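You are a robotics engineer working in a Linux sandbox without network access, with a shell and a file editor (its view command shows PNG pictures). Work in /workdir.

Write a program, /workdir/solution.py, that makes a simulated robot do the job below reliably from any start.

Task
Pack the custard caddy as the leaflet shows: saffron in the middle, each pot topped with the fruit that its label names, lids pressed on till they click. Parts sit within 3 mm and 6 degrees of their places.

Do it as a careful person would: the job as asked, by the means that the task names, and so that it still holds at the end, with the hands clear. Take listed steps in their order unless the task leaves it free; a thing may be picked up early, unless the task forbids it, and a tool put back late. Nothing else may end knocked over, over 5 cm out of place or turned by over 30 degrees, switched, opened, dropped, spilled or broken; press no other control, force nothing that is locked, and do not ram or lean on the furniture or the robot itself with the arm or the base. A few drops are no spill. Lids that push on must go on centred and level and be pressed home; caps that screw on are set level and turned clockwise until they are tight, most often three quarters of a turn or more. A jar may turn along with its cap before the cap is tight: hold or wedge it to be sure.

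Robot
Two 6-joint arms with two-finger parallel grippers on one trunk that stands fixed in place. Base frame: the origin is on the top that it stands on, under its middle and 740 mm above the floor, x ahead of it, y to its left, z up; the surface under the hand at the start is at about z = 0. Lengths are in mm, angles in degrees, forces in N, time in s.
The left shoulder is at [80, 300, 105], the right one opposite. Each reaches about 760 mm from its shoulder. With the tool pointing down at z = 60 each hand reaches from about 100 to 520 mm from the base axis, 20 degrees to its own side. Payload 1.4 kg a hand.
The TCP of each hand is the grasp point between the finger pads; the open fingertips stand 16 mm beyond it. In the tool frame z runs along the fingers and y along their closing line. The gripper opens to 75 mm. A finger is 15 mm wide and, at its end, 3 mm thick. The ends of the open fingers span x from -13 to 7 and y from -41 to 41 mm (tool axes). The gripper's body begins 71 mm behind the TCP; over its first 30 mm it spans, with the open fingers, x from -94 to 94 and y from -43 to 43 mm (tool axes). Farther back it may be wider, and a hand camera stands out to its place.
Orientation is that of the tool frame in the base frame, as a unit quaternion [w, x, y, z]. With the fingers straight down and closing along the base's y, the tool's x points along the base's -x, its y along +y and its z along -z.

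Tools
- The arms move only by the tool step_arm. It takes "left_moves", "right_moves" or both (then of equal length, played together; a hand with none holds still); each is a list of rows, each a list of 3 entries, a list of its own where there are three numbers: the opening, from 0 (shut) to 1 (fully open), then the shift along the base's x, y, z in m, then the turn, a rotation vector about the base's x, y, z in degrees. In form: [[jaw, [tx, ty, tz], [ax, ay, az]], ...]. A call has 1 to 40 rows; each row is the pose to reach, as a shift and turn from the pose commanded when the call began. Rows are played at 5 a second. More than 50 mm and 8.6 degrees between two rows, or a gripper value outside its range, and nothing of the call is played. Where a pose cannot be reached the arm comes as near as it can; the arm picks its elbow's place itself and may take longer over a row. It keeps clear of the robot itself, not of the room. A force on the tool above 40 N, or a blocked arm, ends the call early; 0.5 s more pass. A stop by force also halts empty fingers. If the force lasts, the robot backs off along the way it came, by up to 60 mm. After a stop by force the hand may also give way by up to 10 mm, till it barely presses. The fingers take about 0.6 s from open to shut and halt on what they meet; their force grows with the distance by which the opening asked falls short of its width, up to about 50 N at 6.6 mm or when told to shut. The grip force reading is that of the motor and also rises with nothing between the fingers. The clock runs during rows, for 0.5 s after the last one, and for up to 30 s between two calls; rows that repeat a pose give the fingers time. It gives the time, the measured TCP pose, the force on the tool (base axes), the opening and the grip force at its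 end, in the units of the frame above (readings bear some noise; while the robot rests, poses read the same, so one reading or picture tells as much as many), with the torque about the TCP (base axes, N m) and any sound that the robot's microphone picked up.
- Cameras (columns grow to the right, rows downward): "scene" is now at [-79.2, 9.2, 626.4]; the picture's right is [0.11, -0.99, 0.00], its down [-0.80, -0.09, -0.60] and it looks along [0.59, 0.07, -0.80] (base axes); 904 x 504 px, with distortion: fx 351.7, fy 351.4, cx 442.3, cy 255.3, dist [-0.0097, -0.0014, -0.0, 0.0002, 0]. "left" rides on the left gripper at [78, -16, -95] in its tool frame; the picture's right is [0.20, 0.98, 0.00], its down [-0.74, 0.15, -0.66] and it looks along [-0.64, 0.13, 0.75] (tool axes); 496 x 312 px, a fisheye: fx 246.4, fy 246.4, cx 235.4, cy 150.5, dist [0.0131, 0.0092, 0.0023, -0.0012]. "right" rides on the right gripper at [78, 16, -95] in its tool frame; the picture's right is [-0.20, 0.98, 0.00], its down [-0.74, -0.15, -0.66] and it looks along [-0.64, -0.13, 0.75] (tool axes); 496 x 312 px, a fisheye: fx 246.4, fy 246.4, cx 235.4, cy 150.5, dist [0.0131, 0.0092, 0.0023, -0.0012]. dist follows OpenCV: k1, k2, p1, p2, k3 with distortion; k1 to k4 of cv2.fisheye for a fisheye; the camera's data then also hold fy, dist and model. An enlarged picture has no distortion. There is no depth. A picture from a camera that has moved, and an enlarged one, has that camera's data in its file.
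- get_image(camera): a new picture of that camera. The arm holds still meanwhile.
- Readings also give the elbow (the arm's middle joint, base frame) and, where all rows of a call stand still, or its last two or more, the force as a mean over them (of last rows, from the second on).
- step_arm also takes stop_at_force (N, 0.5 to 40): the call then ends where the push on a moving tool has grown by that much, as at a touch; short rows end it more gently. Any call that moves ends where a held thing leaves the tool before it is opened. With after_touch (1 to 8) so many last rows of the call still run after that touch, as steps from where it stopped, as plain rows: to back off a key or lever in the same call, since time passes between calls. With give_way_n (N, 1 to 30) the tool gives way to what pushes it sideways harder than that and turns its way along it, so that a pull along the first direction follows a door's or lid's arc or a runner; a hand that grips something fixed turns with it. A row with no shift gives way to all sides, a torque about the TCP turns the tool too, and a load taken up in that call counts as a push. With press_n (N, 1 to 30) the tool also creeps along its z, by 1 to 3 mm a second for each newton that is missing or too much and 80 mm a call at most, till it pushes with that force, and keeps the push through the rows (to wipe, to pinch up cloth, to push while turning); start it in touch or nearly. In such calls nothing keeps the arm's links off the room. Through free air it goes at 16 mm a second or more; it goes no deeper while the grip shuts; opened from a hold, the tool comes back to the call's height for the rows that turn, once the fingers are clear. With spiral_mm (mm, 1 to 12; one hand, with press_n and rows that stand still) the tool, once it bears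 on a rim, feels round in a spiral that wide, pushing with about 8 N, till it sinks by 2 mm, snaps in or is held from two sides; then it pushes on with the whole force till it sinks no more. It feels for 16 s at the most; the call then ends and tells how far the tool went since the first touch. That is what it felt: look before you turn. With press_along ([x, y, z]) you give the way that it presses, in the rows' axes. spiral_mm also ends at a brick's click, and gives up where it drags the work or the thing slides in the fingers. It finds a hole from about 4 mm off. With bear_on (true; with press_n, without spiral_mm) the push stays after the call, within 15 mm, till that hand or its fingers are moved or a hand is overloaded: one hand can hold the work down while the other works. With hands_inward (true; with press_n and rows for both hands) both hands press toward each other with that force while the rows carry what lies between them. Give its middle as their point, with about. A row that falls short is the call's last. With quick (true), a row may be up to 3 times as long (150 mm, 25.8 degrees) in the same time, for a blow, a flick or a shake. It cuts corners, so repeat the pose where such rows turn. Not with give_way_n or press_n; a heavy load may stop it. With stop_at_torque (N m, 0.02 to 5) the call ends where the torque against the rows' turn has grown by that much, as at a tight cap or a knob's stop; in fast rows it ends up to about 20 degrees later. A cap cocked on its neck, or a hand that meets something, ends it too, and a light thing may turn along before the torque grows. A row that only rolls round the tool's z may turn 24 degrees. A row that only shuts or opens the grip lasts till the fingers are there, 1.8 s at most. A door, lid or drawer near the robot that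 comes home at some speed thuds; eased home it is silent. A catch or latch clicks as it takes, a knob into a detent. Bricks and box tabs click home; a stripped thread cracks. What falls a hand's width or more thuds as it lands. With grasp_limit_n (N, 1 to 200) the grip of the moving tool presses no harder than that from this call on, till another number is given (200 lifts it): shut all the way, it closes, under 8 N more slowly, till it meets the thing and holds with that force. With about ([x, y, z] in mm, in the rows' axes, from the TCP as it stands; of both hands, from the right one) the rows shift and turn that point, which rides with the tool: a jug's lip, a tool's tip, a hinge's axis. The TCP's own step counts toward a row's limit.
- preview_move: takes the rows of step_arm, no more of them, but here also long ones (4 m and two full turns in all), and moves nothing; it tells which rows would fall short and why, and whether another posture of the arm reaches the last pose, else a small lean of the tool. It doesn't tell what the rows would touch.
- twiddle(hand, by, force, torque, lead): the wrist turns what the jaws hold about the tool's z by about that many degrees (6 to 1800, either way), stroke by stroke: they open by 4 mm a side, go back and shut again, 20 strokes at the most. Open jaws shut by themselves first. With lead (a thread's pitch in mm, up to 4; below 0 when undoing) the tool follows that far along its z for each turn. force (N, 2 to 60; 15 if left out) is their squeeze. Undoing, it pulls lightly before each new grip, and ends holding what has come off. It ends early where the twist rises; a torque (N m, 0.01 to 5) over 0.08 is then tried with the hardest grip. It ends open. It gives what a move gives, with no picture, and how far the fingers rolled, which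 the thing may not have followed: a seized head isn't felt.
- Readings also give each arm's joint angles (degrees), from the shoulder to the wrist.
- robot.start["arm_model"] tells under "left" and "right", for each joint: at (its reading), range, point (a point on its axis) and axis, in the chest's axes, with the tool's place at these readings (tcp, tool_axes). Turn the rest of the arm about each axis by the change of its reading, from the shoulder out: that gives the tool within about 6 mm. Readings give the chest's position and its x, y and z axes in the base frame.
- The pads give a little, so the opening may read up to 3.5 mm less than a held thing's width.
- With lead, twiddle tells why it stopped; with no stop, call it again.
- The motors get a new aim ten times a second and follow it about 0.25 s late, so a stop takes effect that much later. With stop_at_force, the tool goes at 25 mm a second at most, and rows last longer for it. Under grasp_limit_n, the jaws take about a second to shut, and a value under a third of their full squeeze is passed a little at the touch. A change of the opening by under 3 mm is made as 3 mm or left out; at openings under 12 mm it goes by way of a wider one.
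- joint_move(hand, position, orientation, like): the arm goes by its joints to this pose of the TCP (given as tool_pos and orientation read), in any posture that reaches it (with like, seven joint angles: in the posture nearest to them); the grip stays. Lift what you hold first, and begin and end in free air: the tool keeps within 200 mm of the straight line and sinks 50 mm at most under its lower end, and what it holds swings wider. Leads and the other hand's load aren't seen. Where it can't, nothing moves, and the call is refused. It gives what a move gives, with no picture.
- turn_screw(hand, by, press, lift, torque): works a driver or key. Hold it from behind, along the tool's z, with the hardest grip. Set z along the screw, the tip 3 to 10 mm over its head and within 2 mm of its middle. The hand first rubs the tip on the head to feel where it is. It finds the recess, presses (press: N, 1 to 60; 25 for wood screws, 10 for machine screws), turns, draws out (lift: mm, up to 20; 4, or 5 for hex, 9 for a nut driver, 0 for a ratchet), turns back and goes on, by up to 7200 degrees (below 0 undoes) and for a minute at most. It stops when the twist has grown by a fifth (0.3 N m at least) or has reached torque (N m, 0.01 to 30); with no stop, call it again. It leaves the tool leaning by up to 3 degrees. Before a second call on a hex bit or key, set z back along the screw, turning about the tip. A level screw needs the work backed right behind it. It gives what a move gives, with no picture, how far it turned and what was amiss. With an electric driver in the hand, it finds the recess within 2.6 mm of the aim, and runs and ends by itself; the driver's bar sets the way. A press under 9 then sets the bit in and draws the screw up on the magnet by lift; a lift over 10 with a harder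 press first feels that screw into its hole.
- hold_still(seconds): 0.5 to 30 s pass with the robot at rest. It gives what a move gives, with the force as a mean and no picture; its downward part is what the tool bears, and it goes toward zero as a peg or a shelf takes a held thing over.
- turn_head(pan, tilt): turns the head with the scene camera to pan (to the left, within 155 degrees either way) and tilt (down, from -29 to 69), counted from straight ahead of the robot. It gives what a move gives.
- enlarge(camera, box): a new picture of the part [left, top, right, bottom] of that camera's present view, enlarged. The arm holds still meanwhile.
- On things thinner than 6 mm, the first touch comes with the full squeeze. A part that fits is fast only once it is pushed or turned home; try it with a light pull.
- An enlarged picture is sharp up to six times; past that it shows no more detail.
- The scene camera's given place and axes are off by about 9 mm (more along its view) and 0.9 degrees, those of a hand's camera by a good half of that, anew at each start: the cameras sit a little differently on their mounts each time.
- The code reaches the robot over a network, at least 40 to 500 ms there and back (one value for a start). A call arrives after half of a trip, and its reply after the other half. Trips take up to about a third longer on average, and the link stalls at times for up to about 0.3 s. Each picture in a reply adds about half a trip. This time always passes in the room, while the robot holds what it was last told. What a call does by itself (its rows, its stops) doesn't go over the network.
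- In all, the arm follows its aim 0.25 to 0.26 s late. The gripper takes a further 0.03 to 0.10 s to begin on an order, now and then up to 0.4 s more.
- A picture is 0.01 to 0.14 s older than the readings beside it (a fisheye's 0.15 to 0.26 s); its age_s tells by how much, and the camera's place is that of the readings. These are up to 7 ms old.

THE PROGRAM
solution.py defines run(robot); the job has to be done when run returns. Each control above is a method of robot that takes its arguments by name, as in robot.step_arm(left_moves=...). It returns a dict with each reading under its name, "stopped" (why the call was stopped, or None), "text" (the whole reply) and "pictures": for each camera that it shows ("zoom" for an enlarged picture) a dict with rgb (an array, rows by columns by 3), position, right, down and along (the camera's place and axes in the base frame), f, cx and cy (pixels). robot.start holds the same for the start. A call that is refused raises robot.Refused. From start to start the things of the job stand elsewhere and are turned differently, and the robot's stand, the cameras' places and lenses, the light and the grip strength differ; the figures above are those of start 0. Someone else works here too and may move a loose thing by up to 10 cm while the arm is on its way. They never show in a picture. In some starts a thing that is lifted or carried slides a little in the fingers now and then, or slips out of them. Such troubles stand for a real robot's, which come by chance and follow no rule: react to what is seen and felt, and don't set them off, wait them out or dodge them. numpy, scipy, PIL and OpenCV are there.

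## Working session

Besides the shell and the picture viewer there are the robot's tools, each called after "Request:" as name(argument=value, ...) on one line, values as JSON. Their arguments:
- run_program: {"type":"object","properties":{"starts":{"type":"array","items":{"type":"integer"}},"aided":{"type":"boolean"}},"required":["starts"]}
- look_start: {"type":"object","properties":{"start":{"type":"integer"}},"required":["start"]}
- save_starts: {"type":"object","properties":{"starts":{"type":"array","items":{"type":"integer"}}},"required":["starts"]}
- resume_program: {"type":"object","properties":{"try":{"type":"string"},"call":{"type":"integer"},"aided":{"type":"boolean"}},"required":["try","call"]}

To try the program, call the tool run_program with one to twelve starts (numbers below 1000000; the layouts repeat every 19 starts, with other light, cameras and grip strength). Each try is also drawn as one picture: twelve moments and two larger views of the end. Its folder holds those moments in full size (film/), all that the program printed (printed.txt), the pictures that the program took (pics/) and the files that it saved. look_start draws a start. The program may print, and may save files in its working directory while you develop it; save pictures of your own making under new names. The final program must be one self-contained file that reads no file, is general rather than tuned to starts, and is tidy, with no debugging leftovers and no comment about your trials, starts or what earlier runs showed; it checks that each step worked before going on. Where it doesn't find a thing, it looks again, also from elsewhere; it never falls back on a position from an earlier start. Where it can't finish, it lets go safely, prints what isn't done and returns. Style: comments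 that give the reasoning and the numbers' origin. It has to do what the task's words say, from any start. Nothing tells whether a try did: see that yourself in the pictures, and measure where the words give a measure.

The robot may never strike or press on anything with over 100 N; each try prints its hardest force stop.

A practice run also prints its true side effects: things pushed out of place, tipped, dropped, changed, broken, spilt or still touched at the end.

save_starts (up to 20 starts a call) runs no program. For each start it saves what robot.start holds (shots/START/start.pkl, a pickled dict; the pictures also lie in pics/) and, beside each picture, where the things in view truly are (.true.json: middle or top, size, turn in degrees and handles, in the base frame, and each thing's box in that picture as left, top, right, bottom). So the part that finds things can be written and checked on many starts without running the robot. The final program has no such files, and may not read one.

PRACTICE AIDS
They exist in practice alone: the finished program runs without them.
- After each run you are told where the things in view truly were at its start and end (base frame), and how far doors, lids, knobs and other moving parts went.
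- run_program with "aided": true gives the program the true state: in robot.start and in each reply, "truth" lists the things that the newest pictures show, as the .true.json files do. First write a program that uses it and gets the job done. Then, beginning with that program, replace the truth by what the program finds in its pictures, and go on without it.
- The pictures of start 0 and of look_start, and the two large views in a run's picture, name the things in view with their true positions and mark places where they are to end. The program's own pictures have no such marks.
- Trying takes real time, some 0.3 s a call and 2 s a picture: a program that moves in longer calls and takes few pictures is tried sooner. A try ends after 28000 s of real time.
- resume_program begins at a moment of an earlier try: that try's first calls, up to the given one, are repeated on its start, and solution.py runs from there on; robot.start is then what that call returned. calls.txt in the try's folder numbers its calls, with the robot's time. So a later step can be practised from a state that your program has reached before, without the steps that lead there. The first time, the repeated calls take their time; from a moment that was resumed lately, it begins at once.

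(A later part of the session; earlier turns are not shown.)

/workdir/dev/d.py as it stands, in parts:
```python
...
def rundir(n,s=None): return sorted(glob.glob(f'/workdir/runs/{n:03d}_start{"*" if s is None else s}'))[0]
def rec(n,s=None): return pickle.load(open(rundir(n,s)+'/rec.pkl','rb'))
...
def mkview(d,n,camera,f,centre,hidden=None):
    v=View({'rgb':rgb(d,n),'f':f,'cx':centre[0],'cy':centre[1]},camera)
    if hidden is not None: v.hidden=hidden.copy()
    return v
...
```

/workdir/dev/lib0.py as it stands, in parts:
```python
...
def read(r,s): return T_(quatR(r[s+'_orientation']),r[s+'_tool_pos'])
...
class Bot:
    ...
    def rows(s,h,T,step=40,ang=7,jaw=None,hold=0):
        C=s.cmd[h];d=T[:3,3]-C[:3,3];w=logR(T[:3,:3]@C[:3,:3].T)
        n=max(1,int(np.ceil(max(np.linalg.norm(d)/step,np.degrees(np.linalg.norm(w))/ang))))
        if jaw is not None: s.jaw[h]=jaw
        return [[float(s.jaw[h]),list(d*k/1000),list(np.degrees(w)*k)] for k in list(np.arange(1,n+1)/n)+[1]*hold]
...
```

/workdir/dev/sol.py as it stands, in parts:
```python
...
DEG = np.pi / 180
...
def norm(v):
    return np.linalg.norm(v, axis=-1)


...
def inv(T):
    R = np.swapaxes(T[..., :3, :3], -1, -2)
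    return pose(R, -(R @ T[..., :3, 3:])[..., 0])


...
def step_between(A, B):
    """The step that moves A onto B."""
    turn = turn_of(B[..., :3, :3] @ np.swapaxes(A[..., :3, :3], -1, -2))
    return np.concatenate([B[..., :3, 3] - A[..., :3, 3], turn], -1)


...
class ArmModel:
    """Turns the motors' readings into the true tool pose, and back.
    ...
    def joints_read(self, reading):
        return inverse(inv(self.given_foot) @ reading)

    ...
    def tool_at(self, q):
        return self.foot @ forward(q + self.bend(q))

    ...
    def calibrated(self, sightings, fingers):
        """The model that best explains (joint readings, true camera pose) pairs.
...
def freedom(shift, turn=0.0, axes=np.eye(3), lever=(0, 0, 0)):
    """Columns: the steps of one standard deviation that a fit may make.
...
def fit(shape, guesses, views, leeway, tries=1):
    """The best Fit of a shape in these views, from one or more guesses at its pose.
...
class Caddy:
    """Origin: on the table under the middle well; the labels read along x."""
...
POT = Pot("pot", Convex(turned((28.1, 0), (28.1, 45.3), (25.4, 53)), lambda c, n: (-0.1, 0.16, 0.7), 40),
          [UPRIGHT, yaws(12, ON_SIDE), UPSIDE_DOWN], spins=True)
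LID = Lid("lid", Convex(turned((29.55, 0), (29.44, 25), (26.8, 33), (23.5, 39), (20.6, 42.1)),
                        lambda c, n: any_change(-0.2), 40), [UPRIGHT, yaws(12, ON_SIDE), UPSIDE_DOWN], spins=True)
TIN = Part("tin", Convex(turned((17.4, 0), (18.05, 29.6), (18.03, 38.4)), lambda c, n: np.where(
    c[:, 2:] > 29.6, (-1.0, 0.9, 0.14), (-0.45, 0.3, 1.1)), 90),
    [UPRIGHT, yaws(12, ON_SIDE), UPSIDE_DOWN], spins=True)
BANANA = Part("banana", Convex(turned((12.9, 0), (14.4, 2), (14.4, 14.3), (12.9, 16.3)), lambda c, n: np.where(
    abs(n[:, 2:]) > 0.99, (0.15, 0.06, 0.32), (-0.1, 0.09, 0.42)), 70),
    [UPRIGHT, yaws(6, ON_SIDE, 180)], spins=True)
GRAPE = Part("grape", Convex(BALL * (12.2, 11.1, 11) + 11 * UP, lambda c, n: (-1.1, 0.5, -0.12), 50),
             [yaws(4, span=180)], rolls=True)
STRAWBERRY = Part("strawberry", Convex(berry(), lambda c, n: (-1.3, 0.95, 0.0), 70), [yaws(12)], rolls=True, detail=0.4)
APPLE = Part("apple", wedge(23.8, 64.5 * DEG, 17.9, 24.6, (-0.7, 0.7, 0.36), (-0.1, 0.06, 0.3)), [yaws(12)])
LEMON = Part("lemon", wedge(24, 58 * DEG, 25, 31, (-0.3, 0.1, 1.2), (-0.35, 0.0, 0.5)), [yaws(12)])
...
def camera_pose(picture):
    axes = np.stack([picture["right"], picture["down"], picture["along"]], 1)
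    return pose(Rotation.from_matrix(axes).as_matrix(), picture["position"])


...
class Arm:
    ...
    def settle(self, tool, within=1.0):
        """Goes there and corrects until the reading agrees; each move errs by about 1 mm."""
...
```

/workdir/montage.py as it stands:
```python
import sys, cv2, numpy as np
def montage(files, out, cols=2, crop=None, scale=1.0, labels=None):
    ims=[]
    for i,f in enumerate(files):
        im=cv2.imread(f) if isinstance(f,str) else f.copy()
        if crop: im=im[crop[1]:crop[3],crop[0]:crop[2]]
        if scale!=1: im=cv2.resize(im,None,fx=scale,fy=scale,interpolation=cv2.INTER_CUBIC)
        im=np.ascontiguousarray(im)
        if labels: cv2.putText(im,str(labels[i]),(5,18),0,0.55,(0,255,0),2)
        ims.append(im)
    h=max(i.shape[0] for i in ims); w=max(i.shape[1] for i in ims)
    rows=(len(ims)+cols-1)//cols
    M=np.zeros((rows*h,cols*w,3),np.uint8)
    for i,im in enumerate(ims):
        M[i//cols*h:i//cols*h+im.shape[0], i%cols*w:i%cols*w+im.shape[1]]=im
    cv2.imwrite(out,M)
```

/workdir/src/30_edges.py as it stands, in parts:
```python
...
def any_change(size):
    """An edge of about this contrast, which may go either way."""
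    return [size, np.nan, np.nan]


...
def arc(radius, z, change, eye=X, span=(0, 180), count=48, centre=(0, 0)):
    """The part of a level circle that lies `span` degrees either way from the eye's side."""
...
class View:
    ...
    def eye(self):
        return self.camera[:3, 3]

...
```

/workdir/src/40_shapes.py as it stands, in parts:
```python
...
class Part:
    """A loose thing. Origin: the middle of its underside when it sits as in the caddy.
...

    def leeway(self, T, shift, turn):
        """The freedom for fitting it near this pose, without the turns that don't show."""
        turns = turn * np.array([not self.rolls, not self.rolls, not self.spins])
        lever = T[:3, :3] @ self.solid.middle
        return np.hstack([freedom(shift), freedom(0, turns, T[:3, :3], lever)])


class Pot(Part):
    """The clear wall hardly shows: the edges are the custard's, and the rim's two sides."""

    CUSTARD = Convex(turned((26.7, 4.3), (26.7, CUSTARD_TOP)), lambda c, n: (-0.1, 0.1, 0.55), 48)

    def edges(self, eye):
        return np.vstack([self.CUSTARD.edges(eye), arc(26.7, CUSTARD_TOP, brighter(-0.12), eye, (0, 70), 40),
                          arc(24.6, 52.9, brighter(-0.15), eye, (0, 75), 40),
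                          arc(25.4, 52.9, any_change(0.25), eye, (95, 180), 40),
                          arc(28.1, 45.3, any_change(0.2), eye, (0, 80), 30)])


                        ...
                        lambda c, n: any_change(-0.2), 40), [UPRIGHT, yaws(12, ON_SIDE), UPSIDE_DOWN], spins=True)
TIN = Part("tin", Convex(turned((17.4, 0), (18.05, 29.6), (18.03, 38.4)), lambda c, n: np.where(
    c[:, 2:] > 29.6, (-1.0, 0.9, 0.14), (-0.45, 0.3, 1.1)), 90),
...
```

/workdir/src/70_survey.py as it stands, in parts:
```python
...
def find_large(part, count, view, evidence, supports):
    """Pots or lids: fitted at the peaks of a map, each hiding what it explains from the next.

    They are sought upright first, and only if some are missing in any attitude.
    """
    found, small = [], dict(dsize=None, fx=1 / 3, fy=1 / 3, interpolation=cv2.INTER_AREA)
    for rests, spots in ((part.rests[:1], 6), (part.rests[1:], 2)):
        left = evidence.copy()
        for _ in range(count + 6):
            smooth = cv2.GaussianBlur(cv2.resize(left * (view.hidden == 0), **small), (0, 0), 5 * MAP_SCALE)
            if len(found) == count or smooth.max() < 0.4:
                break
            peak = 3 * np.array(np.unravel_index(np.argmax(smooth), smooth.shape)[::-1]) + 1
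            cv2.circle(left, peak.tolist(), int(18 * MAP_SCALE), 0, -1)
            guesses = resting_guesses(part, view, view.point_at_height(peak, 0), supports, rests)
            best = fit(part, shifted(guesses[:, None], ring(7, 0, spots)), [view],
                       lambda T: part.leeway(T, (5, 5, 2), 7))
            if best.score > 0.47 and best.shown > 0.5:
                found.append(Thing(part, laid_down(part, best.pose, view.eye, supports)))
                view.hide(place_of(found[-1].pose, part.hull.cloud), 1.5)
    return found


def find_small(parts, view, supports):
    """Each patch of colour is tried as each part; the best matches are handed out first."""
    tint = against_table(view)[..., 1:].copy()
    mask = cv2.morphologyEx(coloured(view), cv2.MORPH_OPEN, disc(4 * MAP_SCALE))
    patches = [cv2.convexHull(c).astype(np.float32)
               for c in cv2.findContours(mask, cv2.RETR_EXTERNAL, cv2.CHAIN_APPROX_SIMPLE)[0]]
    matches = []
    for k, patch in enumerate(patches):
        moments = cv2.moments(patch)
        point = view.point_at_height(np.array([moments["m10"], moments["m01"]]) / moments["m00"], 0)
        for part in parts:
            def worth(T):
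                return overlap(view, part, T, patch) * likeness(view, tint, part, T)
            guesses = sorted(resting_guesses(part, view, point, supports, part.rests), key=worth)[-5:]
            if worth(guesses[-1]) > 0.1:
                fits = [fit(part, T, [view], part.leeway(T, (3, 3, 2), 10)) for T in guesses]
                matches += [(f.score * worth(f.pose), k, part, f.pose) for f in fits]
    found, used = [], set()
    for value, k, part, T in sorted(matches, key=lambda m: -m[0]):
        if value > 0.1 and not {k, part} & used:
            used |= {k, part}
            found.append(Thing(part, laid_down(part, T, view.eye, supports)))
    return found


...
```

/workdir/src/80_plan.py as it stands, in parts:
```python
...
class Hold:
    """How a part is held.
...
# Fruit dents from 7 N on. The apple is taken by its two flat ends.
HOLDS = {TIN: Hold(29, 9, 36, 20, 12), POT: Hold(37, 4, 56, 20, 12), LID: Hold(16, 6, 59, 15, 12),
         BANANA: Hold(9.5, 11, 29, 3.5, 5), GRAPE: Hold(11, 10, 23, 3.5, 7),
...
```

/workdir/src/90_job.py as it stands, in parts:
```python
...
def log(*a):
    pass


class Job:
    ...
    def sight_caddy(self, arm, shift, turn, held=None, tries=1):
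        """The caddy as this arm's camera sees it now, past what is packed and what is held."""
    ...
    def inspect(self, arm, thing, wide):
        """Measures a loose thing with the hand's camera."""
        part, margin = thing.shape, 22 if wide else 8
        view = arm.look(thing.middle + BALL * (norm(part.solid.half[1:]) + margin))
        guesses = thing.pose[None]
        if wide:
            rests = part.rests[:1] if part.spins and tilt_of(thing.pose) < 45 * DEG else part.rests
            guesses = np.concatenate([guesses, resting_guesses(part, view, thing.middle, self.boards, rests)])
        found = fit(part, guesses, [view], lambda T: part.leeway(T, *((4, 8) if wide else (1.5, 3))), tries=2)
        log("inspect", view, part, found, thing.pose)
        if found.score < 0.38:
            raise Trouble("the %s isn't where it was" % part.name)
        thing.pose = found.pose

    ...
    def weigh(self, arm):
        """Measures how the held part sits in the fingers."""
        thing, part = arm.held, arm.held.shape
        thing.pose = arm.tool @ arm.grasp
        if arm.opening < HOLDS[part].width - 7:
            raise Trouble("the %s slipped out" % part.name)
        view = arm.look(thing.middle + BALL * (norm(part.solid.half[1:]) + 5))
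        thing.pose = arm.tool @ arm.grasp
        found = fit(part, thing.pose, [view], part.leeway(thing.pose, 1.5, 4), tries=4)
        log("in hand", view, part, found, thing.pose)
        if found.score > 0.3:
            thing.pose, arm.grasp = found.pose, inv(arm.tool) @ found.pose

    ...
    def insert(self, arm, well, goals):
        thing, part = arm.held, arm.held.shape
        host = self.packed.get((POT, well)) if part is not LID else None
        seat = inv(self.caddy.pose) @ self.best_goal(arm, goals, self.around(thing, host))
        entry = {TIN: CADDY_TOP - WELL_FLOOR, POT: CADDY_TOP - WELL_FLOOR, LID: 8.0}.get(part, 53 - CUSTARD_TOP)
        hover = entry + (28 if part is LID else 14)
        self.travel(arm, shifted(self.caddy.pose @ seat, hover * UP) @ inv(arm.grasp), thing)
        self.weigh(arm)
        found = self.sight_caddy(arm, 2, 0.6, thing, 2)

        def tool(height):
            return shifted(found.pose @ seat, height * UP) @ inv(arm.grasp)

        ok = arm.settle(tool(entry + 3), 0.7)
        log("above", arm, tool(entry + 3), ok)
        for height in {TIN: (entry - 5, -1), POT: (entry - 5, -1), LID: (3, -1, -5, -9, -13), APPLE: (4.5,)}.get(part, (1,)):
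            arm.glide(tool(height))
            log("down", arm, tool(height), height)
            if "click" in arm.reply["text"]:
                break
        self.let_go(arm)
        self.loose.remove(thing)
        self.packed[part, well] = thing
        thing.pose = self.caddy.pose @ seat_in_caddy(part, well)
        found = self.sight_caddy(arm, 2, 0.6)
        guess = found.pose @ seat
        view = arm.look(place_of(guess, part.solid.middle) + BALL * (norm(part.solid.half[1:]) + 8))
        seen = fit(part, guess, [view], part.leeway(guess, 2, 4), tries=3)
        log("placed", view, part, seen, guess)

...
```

View /workdir/tmp/m0.png

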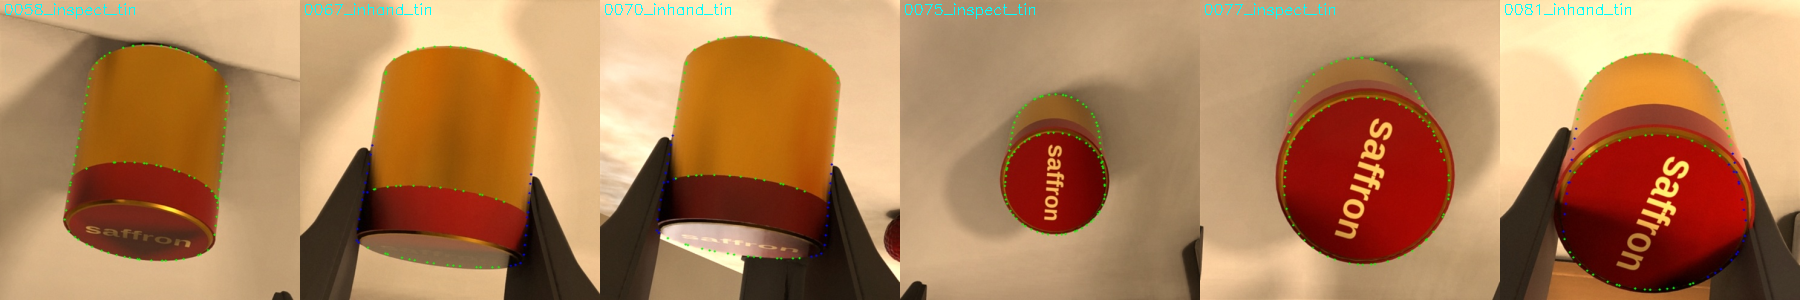

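```bash
cd /workdir && for d in runs/012_*; do stat -c '%n %y' $d/rec.pkl; done | cut -c1-60; cat > dev/rp.py <<'E'
from d import *
import sol
PARTS={p.name:p for p in (POT,LID,TIN,BANANA,GRAPE,STRAWBERRY,APPLE,LEMON)}
def entries(n,s,tag=None,name=None):
    d=rundir(n,s);r=pickle.load(open(d+'/rec.pkl','rb'));out=[]
    for t,k,nm,e in r['L']:
        if (tag is None or t in tag) and (name is None or nm==name):
            v=mkview(d,k,e['camera'],e['f'],e['centre']);v.hidden=np.unpackbits(e['hidden'])[:v.hidden.size].reshape(v.hidden.shape).copy()
            out.append(dict(e,tag=t,n=k,name=nm,view=v,reply=r['log'][k-1][2]))
    return out,r
def st(A,B):
    s=step_between(A,B);return '%s %s'%(s[:3].round(1),(s[3:]/DEG).round(1))
E
cat > dev/c1.py <<'E'
from rp import *
E_,r=entries(14,0,('caddy',));C=E_[0]['guess']
def test(shape,tag):
    out=[]
    for side,es in (('left',E_[:8]),('right',E_[8:16])):
        m=ArmModel(side,*r['models'][side]);S=[];sc=[]
        for e in es:
            f=fit(shape,e['pose'],[e['view']],freedom(1.5,.4,lever=e['view'].eye-C[:3,3]));sc.append(f.score)
            S.append((m.joints_read(camera_pose(e['reply']['pictures']['zoom'])@inv(m.given_mount)),C@inv(f.pose)@e['camera']))
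        m=m.calibrated(S,None);d=np.array([step_between(c,m.tool_at(q)@m.mount) for q,c in S])
        d2=np.array([step_between(C,m.tool_at(q)@m.mount@inv(c)@C)[:3] for q,c in S])
        out.append('sc %.2f res %.2f mm %.3f deg at caddy %.2f'%(np.mean(sc),np.sqrt((d[:,:3]**2).sum(1).mean()),np.sqrt((d[:,3:]**2).sum(1).mean())/DEG,np.sqrt((d2**2).sum(1).mean())))
    print(tag,out)
c=Caddy();test(c,'now')
c=Caddy();k=(norm(np.nan_to_num(c.rows[:,10:12]))>.2);b=k&(abs(c.rows[:,9])>.2);c.rows[b,10:12]=0;test(c,'luma labels')
c.rows=c.rows[~(k&~b)];test(c,'no banana')
c.rows=c.rows[c.rows[:,2]>28];test(c,'no wells')
E
cd dev; python3 c1.py
```

```text
runs/012_start100/rec.pkl 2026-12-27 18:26:25.711428903 +000
runs/012_start101/rec.pkl 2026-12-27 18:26:50.264698300 +000
runs/012_start102/rec.pkl 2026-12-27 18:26:37.667363289 +000
runs/012_start103/rec.pkl 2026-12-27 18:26:37.372464556 +000
runs/012_start104/rec.pkl 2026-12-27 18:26:35.790097979 +000
runs/012_start95/rec.pkl 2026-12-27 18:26:38.854097842 +0000
runs/012_start96/rec.pkl 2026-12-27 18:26:25.394098446 +0000
runs/012_start97/rec.pkl 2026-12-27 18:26:28.124727482 +0000
runs/012_start98/rec.pkl 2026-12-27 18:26:25.342932486 +0000
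runs/012_start99/rec.pkl 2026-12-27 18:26:47.102103330 +0000
now ['sc 0.85 res 0.42 mm 0.188 deg at caddy 0.87', 'sc 0.88 res 0.51 mm 0.192 deg at caddy 0.80']
luma labels ['sc 0.85 res 0.41 mm 0.187 deg at caddy 0.87', 'sc 0.89 res 0.53 mm 0.192 deg at caddy 0.80']
no banana ['sc 0.85 res 0.41 mm 0.185 deg at caddy 0.88', 'sc 0.89 res 0.54 mm 0.193 deg at caddy 0.81']
no wells ['sc 0.85 res 0.38 mm 0.184 deg at caddy 0.87', 'sc 0.89 res 0.49 mm 0.198 deg at caddy 0.83']
```

```bash
cd /workdir && python3 - <<'E'
s=open('src/40_shapes.py').read()
a=s.index("    def leeway(");b=s.index("class Pot(")
s=s[:a]+'''    def leeway(self, T, shift, turn, axes=np.eye(3)):
        """The freedom for fitting it near this pose, less the turns that don't show."""
        own = np.diag([not self.rolls, not self.rolls, not self.spins])
        turns = T[:3, :3] @ own @ T[:3, :3].T @ (axes * turn) * DEG
        directions, sizes, _ = np.linalg.svd(turns)
        return np.hstack([freedom(shift, 0, axes),
                          freedom(0, np.round(sizes / DEG, 3), directions, T[:3, :3] @ self.solid.middle)])

    def lying_leeway(self, T, shift, turn):
        """The same for a part at rest, which is level unless it is taken to lean on something."""
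        slant = np.arccos(np.clip(self.rests[:, 2] @ T[2, :3], -1, 1)).min()
        tilt = turn if slant > 5 * DEG else 1.0
        return self.leeway(T, (shift, shift, 2), (tilt, tilt, turn))


class Tin(Part):
    """A gold ring runs round the top of its cap."""

    def edges(self, eye):
        return np.vstack([self.hull.edges(eye), arc(16.3, 38.6, any_change(0.4), count=36),
                          arc(17.2, 38.6, any_change(0.4), count=36)])


'''+s[b:]
s=s.replace('TIN = Part("tin"','TIN = Tin("tin"')
open('src/40_shapes.py','w').write(s)
s=open('src/70_survey.py').read()
s=s.replace("part.leeway(T, (5, 5, 2), 7)","part.lying_leeway(T, 5, 7)").replace("part.leeway(T, (3, 3, 2), 10)","part.lying_leeway(T, 3, 10)")
open('src/70_survey.py','w').write(s)
s=open('src/90_job.py').read()
s=s.replace("part.leeway(T, *((4, 8) if wide else (1.5, 3)))","part.lying_leeway(T, *((4, 8) if wide else (1.5, 3)))")
s=s.replace("part.leeway(thing.pose, 1.5, 4), tries=4)","part.leeway(thing.pose, (1.5, 0.7, 1.5), (1, 3, 1.5), arm.tool[:3, :3]), tries=4)")
s=s.replace('''        log("above", arm, tool(entry + 3), ok)
''','''        log("above", arm, tool(entry + 3), ok)
        first = found.pose
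        self.weigh(arm)
        found = self.sight_caddy(arm, 2, 0.6, thing, 2)
        log("again", (found.pose @ seat - first @ seat)[:3, 3])
        ok = arm.settle(tool(entry + 3), 0.7)
''')
open('src/90_job.py','w').write(s)
s=open('src/80_plan.py').read()
s=s.replace("TIN: Hold(29, 9,","TIN: Hold(33, 10,")
open('src/80_plan.py','w').write(s)
E
./build.sh dev/trace.py; cat dev/bundle.py | head -50
```

```text
from d import *
import copy
class W:
    def __init__(s,o,detail): s.edges=o.edges;s.detail=detail
def normals(rows,T,v):
    P=place_of(T,rows[:,POINT]);px=v.project(P)
    al=unit(v.project(P+.05*rows[:,ALONG]@T[:3,:3].T)-px);ac=v.project(P+.05*rows[:,ACROSS]@T[:3,:3].T)-px
    n=al@np.array([[0,1.],[-1,0]]);return px,n*np.sign((n*ac).sum(1))[:,None]
def bundle(make,p0,sp,sets,detail=.2,widths=(5,4,3,2,1.5,1.2,1,1),sv=.7,spose=(3,3,3,1,1,3)):
    """sets: list of [T, views]; views' cameras get shifted."""
    p=np.array(p0,float);sp=np.array(sp,float);n=len(p);nv=sum(len(s[1]) for s in sets);N=n+6*len(sets)+3*nv;Z=np.zeros(N)
    B=np.diag(np.array(spose)*[1,1,1,DEG,DEG,DEG])
    for w in widths:
        sh=W(make(p),detail);pert=[make(p+np.eye(n)[i]*sp[i]*.2) if sp[i] else None for i in range(n)];A=[];b=[];t=[];iv=n+6*len(sets)
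        for si,(T,vs) in enumerate(sets):
            for v in vs:
                c=Crossings(sh,T,v,np.eye(6),3*w*detail+1e-3);off,st=c.nearest(w);J=np.zeros((len(off),N));eye=place_of(inv(T),v.eye)
                for i in range(n):
                    if pert[i] is None: continue
                    o=[]
                    for s_ in (sh,pert[i]):
                        if hasattr(s_,'count'): s_.count*=10
                        rows=s_.edges(eye);px,nn=normals(rows,T,v)
                        if hasattr(s_,'count'): s_.count//=10
                        dd=norm(place_of(T,rows[None,:,POINT])-place_of(T,c.points)[:,None])*c.pixels_per_mm*.15+norm(px[None]-c.pixels[:,None])+30*(1-c.normal@nn.T);k=dd.argmin(1)
                        o.append(((px[k]-c.pixels)*nn[k]).sum(1))
                    J[:,i]=o[1]/.2
                J[:,n+6*si:n+6*si+6]=c.slopes@B;J[:,iv:iv+3]=-c.slopes[:,:3]*sv;iv+=3
                A.append(J/c.pitch);b.append(off/c.pitch);t.append(np.tanh(st**2))
        A=np.vstack(A);b=np.concatenate(b);t=np.concatenate(t);z=np.zeros(N)
        for _ in range(5):
            wt=t/(1+((b-A@z)/(.5*w))**2);z=np.linalg.solve(A.T@(wt[:,None]*A)+np.eye(N),A.T@(wt*b)-Z)
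        Z+=z;p=p+z[:n]*sp;iv=n+6*len(sets)
        for si,s in enumerate(sets):
            s[0]=moved(s[0],B@z[n+6*si:n+6*si+6])
            for v in s[1]: v.camera=shifted(v.camera,z[iv:iv+3]*sv);iv+=3
    print('score %.2f'%(t*np.exp(-.5*(b-A@z)**2)).mean(),p.round(2),'viewshift rms %.2f'%(Z[n+6*len(sets):].std()*sv))
    return p
def colours(shape,T,vs,pitch=2.5):
    """mean measured jump per distinct expected change"""
    D={}
    for v in vs:
        rows=shape.edges(place_of(inv(T),v.eye));px,n=normals(rows,T,v);ok=v.shows(px);L=v.log(.7*pitch)
        at=lambda q:cv2.remap(L,q[None].astype(np.float32),None,cv2.INTER_LINEAR)[0]
        j=at(px+pitch*n)-at(px-pitch*n)
        for r_,j_ in zip(rows[ok],j[ok]): D.setdefault(tuple(np.nan_to_num(r_[CHANGE]).round(2)),[]).append(2*j_)
    for k,x in D.items(): print('   ',np.array(k),len(x),np.median(x,0).round(2),np.std(x,0).round(2))
```

Request:
run_program(starts=[0,1,2,3,5,7], aided=true)

```text
start 0: the program ran to its end; ended at 479 s after 306 calls; force stops 0; side effects: fc banana is still touched; picture: runs/015_start0/film.png
truly, at the start (base frame, mm): custard caddy middle [363.0, 12.0, 15.0], turned -98.0 degrees; saffron tin middle [507.0, 365.0, 24.0], turned 95.0 degrees; custard pot middle [252.0, 399.0, 37.0], turned -126.0 degrees; custard pot middle [318.0, 271.0, 37.0], turned 90.0 degrees; custard pot middle [428.0, 454.0, 27.0], turned 8.0 degrees; custard pot middle [418.0, 271.0, 37.0], turned 90.0 degrees; ripe strawberry middle [203.0, -130.0, 14.0], turned 112.0 degrees; seedless grape middle [500.0, -259.0, 11.0], turned -29.0 degrees; apple piece middle [344.0, -179.0, 21.0], turned 54.0 degrees; banana slice middle [239.0, 218.0, 14.0], turned 165.0 degrees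; dome lid middle [345.0, -267.0, 32.0], turned -3.0 degrees; dome lid middle [298.0, -455.0, 22.0], turned 41.0 degrees; dome lid middle [418.0, -261.0, 32.0], turned 89.0 degrees; dome lid middle [420.0, -441.0, 22.0], turned 89.0 degrees; pot board middle [368.0, 275.0, 5.0], turned -90.0 degrees; lid board middle [368.0, -264.0, 5.0], turned -91.0 degrees
truly, at the end (base frame, mm): custard caddy middle [363.0, 12.0, 15.0], turned -98.0 degrees; saffron tin middle [366.0, 12.0, 31.0], turned 82.0 degrees; custard pot middle [323.0, 68.0, 38.0], turned -180.0 degrees; custard pot middle [308.0, -30.0, 38.0], turned 36.0 degrees; custard pot middle [424.0, 62.0, 48.0], turned -94.0 degrees; custard pot middle [407.0, -45.0, 38.0], turned 51.0 degrees; ripe strawberry middle [323.0, 65.0, 69.0], turned -7.0 degrees; seedless grape middle [500.0, -259.0, 11.0], turned -29.0 degrees; apple piece middle [449.0, 129.0, 9.0], turned -70.0 degrees; banana slice middle [239.0, 219.0, 14.0], turned 167.0 degrees; dome lid middle [345.0, -267.0, 32.0], turned -3.0 degrees; dome lid middle [298.0, -455.0, 22.0], turned 41.0 degrees; dome lid middle [418.0, -261.0, 32.0], turned 89.0 degrees; dome lid middle [420.0, -441.0, 22.0], turned 89.0 degrees; lemon wedge middle [368.0, 183.0, 20.0], turned 175.0 degrees; pot board middle [368.0, 275.0, 5.0], turned -90.0 degrees
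Traceback (most recent call last):
  File "solution.py", line 1679, in run
    try: job.work()
         ~~~~~~~~^^
  File "solution.py", line 1637, in work
    self.pack(kind or FRUITS[well], well)
    ~~~~~~~~~^^^^^^^^^^^^^^^^^^^^^^^^^^^^
  File "solution.py", line 1621, in pack
    move = self.take(thing, well, move)
  File "solution.py", line 1539, in take
    raise Trouble("the fingers missed the %s" % part.name)
<run_path>.Trouble: the fingers missed the banana

calls 306 real 400 cpu 38

start 1: the program ran to its end; ended at 122 s after 57 calls; force stops 0; side effects: none; picture: runs/015_start1/film.png
truly, at the start (base frame, mm): custard caddy middle [317.0, -100.0, 15.0], turned -90.0 degrees; saffron tin middle [234.0, 286.0, 30.0], turned -171.0 degrees; custard pot middle [177.0, 111.0, 32.0], turned 10.0 degrees; custard pot middle [289.0, 169.0, 37.0], turned 169.0 degrees; custard pot middle [160.0, 211.0, 27.0], turned 101.0 degrees; custard pot middle [368.0, 171.0, 37.0], turned 90.0 degrees; ripe strawberry middle [147.0, -181.0, 14.0], turned 153.0 degrees; seedless grape middle [161.0, -249.0, 11.0], turned 36.0 degrees; apple piece middle [238.0, -302.0, 21.0], turned -143.0 degrees; banana slice middle [235.0, 34.0, 13.0], turned 9.0 degrees; dome lid middle [262.0, -424.0, 32.0], turned 98.0 degrees; dome lid middle [297.0, -576.0, 27.0], turned 19.0 degrees; dome lid middle [373.0, -417.0, 32.0], turned 87.0 degrees; dome lid middle [390.0, -500.0, 32.0], turned -113.0 degrees; pot board middle [318.0, 175.0, 5.0], turned -90.0 degrees; lid board middle [323.0, -419.0, 5.0], turned -93.0 degrees
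truly, at the end (base frame, mm): custard caddy middle [317.0, -100.0, 15.0], turned -90.0 degrees; saffron tin middle [234.0, 286.0, 30.0], turned -171.0 degrees; custard pot middle [177.0, 111.0, 32.0], turned 10.0 degrees; custard pot middle [289.0, 169.0, 37.0], turned 169.0 degrees; custard pot middle [160.0, 211.0, 27.0], turned 101.0 degrees; custard pot middle [368.0, 171.0, 37.0], turned 90.0 degrees; ripe strawberry middle [147.0, -181.0, 14.0], turned 153.0 degrees; seedless grape middle [161.0, -249.0, 11.0], turned 36.0 degrees; apple piece middle [238.0, -302.0, 21.0], turned -143.0 degrees; banana slice middle [235.0, 34.0, 13.0], turned 9.0 degrees; dome lid middle [262.0, -424.0, 32.0], turned 98.0 degrees; dome lid middle [297.0, -576.0, 27.0], turned 19.0 degrees; dome lid middle [373.0, -417.0, 32.0], turned 87.0 degrees; dome lid middle [390.0, -500.0, 32.0], turned -113.0 degrees; pot board middle [318.0, 175.0, 5.0], turned -90.0 degrees; lemon wedge middle [318.0, 83.0, 20.0], turned 175.0 degrees
Traceback (most recent call last):
  File "solution.py", line 1679, in run
    try: job.work()
         ~~~~~~~~^^
  File "solution.py", line 1633, in work
    self.pack(TIN, "middle")
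    ~~~~~~~~~^^^^^^^^^^^^^^^
  File "solution.py", line 1621, in pack
    move = self.take(thing, well, move)
  File "solution.py", line 1524, in take
    self.inspect(arm, thing, True)
    ~~~~~~~~~~~~^^^^^^^^^^^^^^^^^^
  File "solution.py", line 1503, in inspect
    raise Trouble("the %s isn't where it was" % part.name)
<run_path>.Trouble: the tin isn't where it was

calls 57 real 104 cpu 20

start 2: the program ran to its end; ended at 163 s after 92 calls; force stops 0; side effects: none; picture: runs/015_start2/film.png
truly, at the start (base frame, mm): custard caddy middle [335.0, -17.0, 15.0], turned -89.0 degrees; saffron tin middle [232.0, 136.0, 24.0], turned 38.0 degrees; custard pot middle [339.0, 425.0, 32.0], turned 64.0 degrees; custard pot middle [318.0, 271.0, 37.0], turned 90.0 degrees; custard pot middle [254.0, 436.0, 27.0], turned 91.0 degrees; custard pot middle [400.0, 321.0, 37.0], turned -125.0 degrees; ripe strawberry middle [194.0, -152.0, 14.0], turned -59.0 degrees; seedless grape middle [212.0, -403.0, 11.0], turned -156.0 degrees; apple piece middle [464.0, -339.0, 21.0], turned -144.0 degrees; banana slice middle [229.0, 224.0, 8.0], turned -175.0 degrees; dome lid middle [318.0, -271.0, 32.0], turned 90.0 degrees; dome lid middle [225.0, -254.0, 27.0], turned -10.0 degrees; dome lid middle [395.0, -299.0, 32.0], turned -176.0 degrees; dome lid middle [322.0, -445.0, 22.0], turned 74.0 degrees; pot board middle [368.0, 275.0, 5.0], turned -90.0 degrees; lid board middle [368.0, -275.0, 5.0], turned -90.0 degrees
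truly, at the end (base frame, mm): custard caddy middle [335.0, -17.0, 15.0], turned -89.0 degrees; saffron tin middle [338.0, -17.0, 31.0], turned -79.0 degrees; custard pot middle [339.0, 425.0, 32.0], turned 64.0 degrees; custard pot middle [318.0, 271.0, 37.0], turned 90.0 degrees; custard pot middle [254.0, 436.0, 27.0], turned 91.0 degrees; custard pot middle [400.0, 321.0, 37.0], turned -125.0 degrees; ripe strawberry middle [194.0, -152.0, 14.0], turned -59.0 degrees; seedless grape middle [212.0, -403.0, 11.0], turned -156.0 degrees; apple piece middle [464.0, -339.0, 21.0], turned -144.0 degrees; banana slice middle [229.0, 224.0, 8.0], turned -175.0 degrees; dome lid middle [318.0, -271.0, 32.0], turned 90.0 degrees; dome lid middle [225.0, -254.0, 27.0], turned -10.0 degrees; dome lid middle [395.0, -299.0, 32.0], turned -176.0 degrees; dome lid middle [322.0, -445.0, 22.0], turned 74.0 degrees; pot board middle [368.0, 275.0, 5.0], turned -90.0 degrees; lemon wedge middle [368.0, 183.0, 20.0], turned 175.0 degrees
Traceback (most recent call last):
  File "solution.py", line 1679, in run
    try: job.work()
         ~~~~~~~~^^
  File "solution.py", line 1637, in work
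    self.pack(kind or FRUITS[well], well)
    ~~~~~~~~~^^^^^^^^^^^^^^^^^^^^^^^^^^^^
  File "solution.py", line 1621, in pack
    move = self.take(thing, well, move)
  File "solution.py", line 1531, in take
    self.inspect(arm, thing, False)
    ~~~~~~~~~~~~^^^^^^^^^^^^^^^^^^^
  File "solution.py", line 1503, in inspect
    raise Trouble("the %s isn't where it was" % part.name)
<run_path>.Trouble: the pot isn't where it was

calls 92 real 157 cpu 18

start 3: the program ran to its end; ended at 188 s after 97 calls; force stops 0; side effects: none; picture: runs/015_start3/film.png
truly, at the start (base frame, mm): custard caddy middle [363.0, 14.0, 15.0], turned -91.0 degrees; saffron tin middle [390.0, 449.0, 20.0], turned 40.0 degrees; custard pot middle [433.0, 356.0, 37.0], turned -167.0 degrees; custard pot middle [324.0, 273.0, 37.0], turned 91.0 degrees; custard pot middle [222.0, 379.0, 31.0], turned 118.0 degrees; custard pot middle [424.0, 274.0, 37.0], turned 91.0 degrees; ripe strawberry middle [225.0, -103.0, 14.0], turned 10.0 degrees; seedless grape middle [342.0, -161.0, 21.0], turned 149.0 degrees; apple piece middle [254.0, -193.0, 21.0], turned -147.0 degrees; banana slice middle [476.0, 206.0, 18.0], turned 97.0 degrees; dome lid middle [312.0, -320.0, 32.0], turned -16.0 degrees; dome lid middle [314.0, -423.0, 29.0], turned -79.0 degrees; dome lid middle [409.0, -331.0, 32.0], turned 77.0 degrees; dome lid middle [498.0, -275.0, 27.0], turned 10.0 degrees; lid board middle [355.0, -283.0, 5.0], turned -90.0 degrees; pot board middle [374.0, 277.0, 5.0], turned -89.0 degrees
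truly, at the end (base frame, mm): custard caddy middle [363.0, 14.0, 15.0], turned -91.0 degrees; saffron tin middle [365.0, 14.0, 31.0], turned -51.0 degrees; custard pot middle [433.0, 356.0, 37.0], turned -167.0 degrees; custard pot middle [324.0, 273.0, 37.0], turned 91.0 degrees; custard pot middle [222.0, 379.0, 31.0], turned 118.0 degrees; custard pot middle [424.0, 274.0, 37.0], turned 91.0 degrees; ripe strawberry middle [225.0, -103.0, 14.0], turned 10.0 degrees; seedless grape middle [342.0, -161.0, 21.0], turned 149.0 degrees; apple piece middle [254.0, -193.0, 21.0], turned -147.0 degrees; banana slice middle [476.0, 206.0, 18.0], turned 97.0 degrees; dome lid middle [312.0, -320.0, 32.0], turned -16.0 degrees; dome lid middle [314.0, -423.0, 29.0], turned -79.0 degrees; dome lid middle [409.0, -331.0, 32.0], turned 77.0 degrees; dome lid middle [498.0, -275.0, 27.0], turned 10.0 degrees; pot board middle [374.0, 277.0, 5.0], turned -89.0 degrees; lemon wedge middle [374.0, 185.0, 20.0], turned 176.0 degrees
Traceback (most recent call last):
  File "solution.py", line 1679, in run
    try: job.work()
         ~~~~~~~~^^
  File "solution.py", line 1637, in work
    self.pack(kind or FRUITS[well], well)
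    ~~~~~~~~~^^^^^^^^^^^^^^^^^^^^^^^^^^^^
  File "solution.py", line 1621, in pack
    move = self.take(thing, well, move)
  File "solution.py", line 1531, in take
    self.inspect(arm, thing, False)
    ~~~~~~~~~~~~^^^^^^^^^^^^^^^^^^^
  File "solution.py", line 1503, in inspect
    raise Trouble("the %s isn't where it was" % part.name)
<run_path>.Trouble: the pot isn't where it was

calls 97 real 165 cpu 19

start 5: the program ran to its end; ended at 226 s after 136 calls; force stops 0; side effects: fc pot0 is still touched; picture: runs/015_start5/film.png
truly, at the start (base frame, mm): custard caddy middle [325.0, -50.0, 15.0], turned 1.0 degrees; saffron tin middle [216.0, 181.0, 20.0], turned -86.0 degrees; custard pot middle [362.0, 351.0, 37.0], turned -8.0 degrees; custard pot middle [318.0, 221.0, 37.0], turned 90.0 degrees; custard pot middle [511.0, 275.0, 32.0], turned 11.0 degrees; custard pot middle [418.0, 221.0, 37.0], turned 90.0 degrees; ripe strawberry middle [283.0, -241.0, 24.0], turned 88.0 degrees; seedless grape middle [463.0, -196.0, 11.0], turned 17.0 degrees; apple piece middle [200.0, -253.0, 11.0], turned 83.0 degrees; banana slice middle [253.0, 296.0, 18.0], turned -17.0 degrees; dome lid middle [322.0, -338.0, 32.0], turned -166.0 degrees; dome lid middle [240.0, -471.0, 27.0], turned -130.0 degrees; dome lid middle [410.0, -331.0, 32.0], turned 88.0 degrees; dome lid middle [453.0, -436.0, 32.0], turned 27.0 degrees; lid board middle [360.0, -334.0, 5.0], turned -92.0 degrees; pot board middle [368.0, 225.0, 5.0], turned -90.0 degrees
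truly, at the end (base frame, mm): custard caddy middle [325.0, -50.0, 15.0], turned 1.0 degrees; saffron tin middle [326.0, -48.0, 31.0], turned -100.0 degrees; custard pot middle [361.0, 352.0, 79.0], turned -8.0 degrees; custard pot middle [318.0, 221.0, 37.0], turned 90.0 degrees; custard pot middle [511.0, 275.0, 32.0], turned 11.0 degrees; custard pot middle [375.0, -97.0, 38.0], turned 61.0 degrees; ripe strawberry middle [283.0, -241.0, 24.0], turned 88.0 degrees; seedless grape middle [463.0, -196.0, 11.0], turned 17.0 degrees; apple piece middle [200.0, -253.0, 11.0], turned 83.0 degrees; banana slice middle [253.0, 296.0, 18.0], turned -17.0 degrees; dome lid middle [322.0, -338.0, 32.0], turned -166.0 degrees; dome lid middle [240.0, -471.0, 27.0], turned -130.0 degrees; dome lid middle [410.0, -331.0, 32.0], turned 88.0 degrees; dome lid middle [453.0, -436.0, 32.0], turned 27.0 degrees; pot board middle [368.0, 225.0, 5.0], turned -90.0 degrees; lemon wedge middle [368.0, 133.0, 20.0], turned 175.0 degrees
rk()
         ~~~~~~~~^^
  File "solution.py", line 1637, in work
    self.pack(kind or FRUITS[well], well)
    ~~~~~~~~~^^^^^^^^^^^^^^^^^^^^^^^^^^^^
  File "solution.py", line 1623, in pack
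    return self.insert(move.arm, well, move.goals)
           ~~~~~~~~~~~^^^^^^^^^^^^^^^^^^^^^^^^^^^^
  File "solution.py", line 1584, in insert
    seat = inv(self.caddy.pose) @ self.best_goal(arm, goals, self.around(thing, host))
                                  ~~~~~~~~~~~~~~^^^^^^^^^^^^^^^^^^^^^^^^^^^^^^^^^^^^^^
  File "solution.py", line 1564, in best_goal
    raise Trouble("the %s can't be set down from this grip" % arm.held.shape.name)
<run_path>.Trouble: the pot can't be set down from this grip

calls 136 real 192 cpu 22

start 7: the program ran to its end; ended at 121 s after 69 calls; force stops 0; side effects: none; picture: runs/015_start7/film.png
truly, at the start (base frame, mm): custard caddy middle [317.0, 50.0, 15.0], turned -90.0 degrees; saffron tin middle [211.0, 299.0, 30.0], turned 140.0 degrees; custard pot middle [362.0, 453.0, 37.0], turned -159.0 degrees; custard pot middle [280.0, 331.0, 37.0], turned 90.0 degrees; custard pot middle [471.0, 351.0, 32.0], turned -100.0 degrees; custard pot middle [372.0, 362.0, 37.0], turned 7.0 degrees; ripe strawberry middle [140.0, -117.0, 14.0], turned -11.0 degrees; seedless grape middle [279.0, -403.0, 11.0], turned -22.0 degrees; apple piece middle [367.0, -116.0, 21.0], turned -113.0 degrees; banana slice middle [169.0, 134.0, 8.0], turned -58.0 degrees; dome lid middle [267.0, -269.0, 32.0], turned 90.0 degrees; dome lid middle [362.0, -370.0, 27.0], turned 149.0 degrees; dome lid middle [367.0, -211.0, 32.0], turned 87.0 degrees; dome lid middle [467.0, -281.0, 22.0], turned -19.0 degrees; lemon wedge middle [329.0, 242.0, 20.0], turned 175.0 degrees; pot board middle [330.0, 335.0, 5.0], turned -90.0 degrees
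truly, at the end (base frame, mm): custard caddy middle [317.0, 50.0, 15.0], turned -90.0 degrees; saffron tin middle [211.0, 299.0, 30.0], turned 140.0 degrees; custard pot middle [362.0, 453.0, 37.0], turned -159.0 degrees; custard pot middle [280.0, 331.0, 37.0], turned 90.0 degrees; custard pot middle [471.0, 351.0, 32.0], turned -100.0 degrees; custard pot middle [372.0, 362.0, 37.0], turned 7.0 degrees; ripe strawberry middle [140.0, -117.0, 14.0], turned -11.0 degrees; seedless grape middle [279.0, -403.0, 11.0], turned -22.0 degrees; apple piece middle [367.0, -116.0, 21.0], turned -113.0 degrees; banana slice middle [169.0, 134.0, 8.0], turned -58.0 degrees; dome lid middle [267.0, -269.0, 32.0], turned 90.0 degrees; dome lid middle [362.0, -370.0, 27.0], turned 149.0 degrees; dome lid middle [367.0, -211.0, 32.0], turned 87.0 degrees; dome lid middle [467.0, -281.0, 22.0], turned -19.0 degrees; lemon wedge middle [329.0, 242.0, 20.0], turned 175.0 degrees; pot board middle [330.0, 335.0, 5.0], turned -90.0 degrees
Traceback (most recent call last):
  File "solution.py", line 1679, in run
    try: job.work()
         ~~~~~~~~^^
  File "solution.py", line 1633, in work
    self.pack(TIN, "middle")
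    ~~~~~~~~~^^^^^^^^^^^^^^^
  File "solution.py", line 1621, in pack
    move = self.take(thing, well, move)
  File "solution.py", line 1539, in take
    raise Trouble("the fingers missed the %s" % part.name)
<run_path>.Trouble: the fingers missed the tin

calls 69 real 108 cpu 14
```

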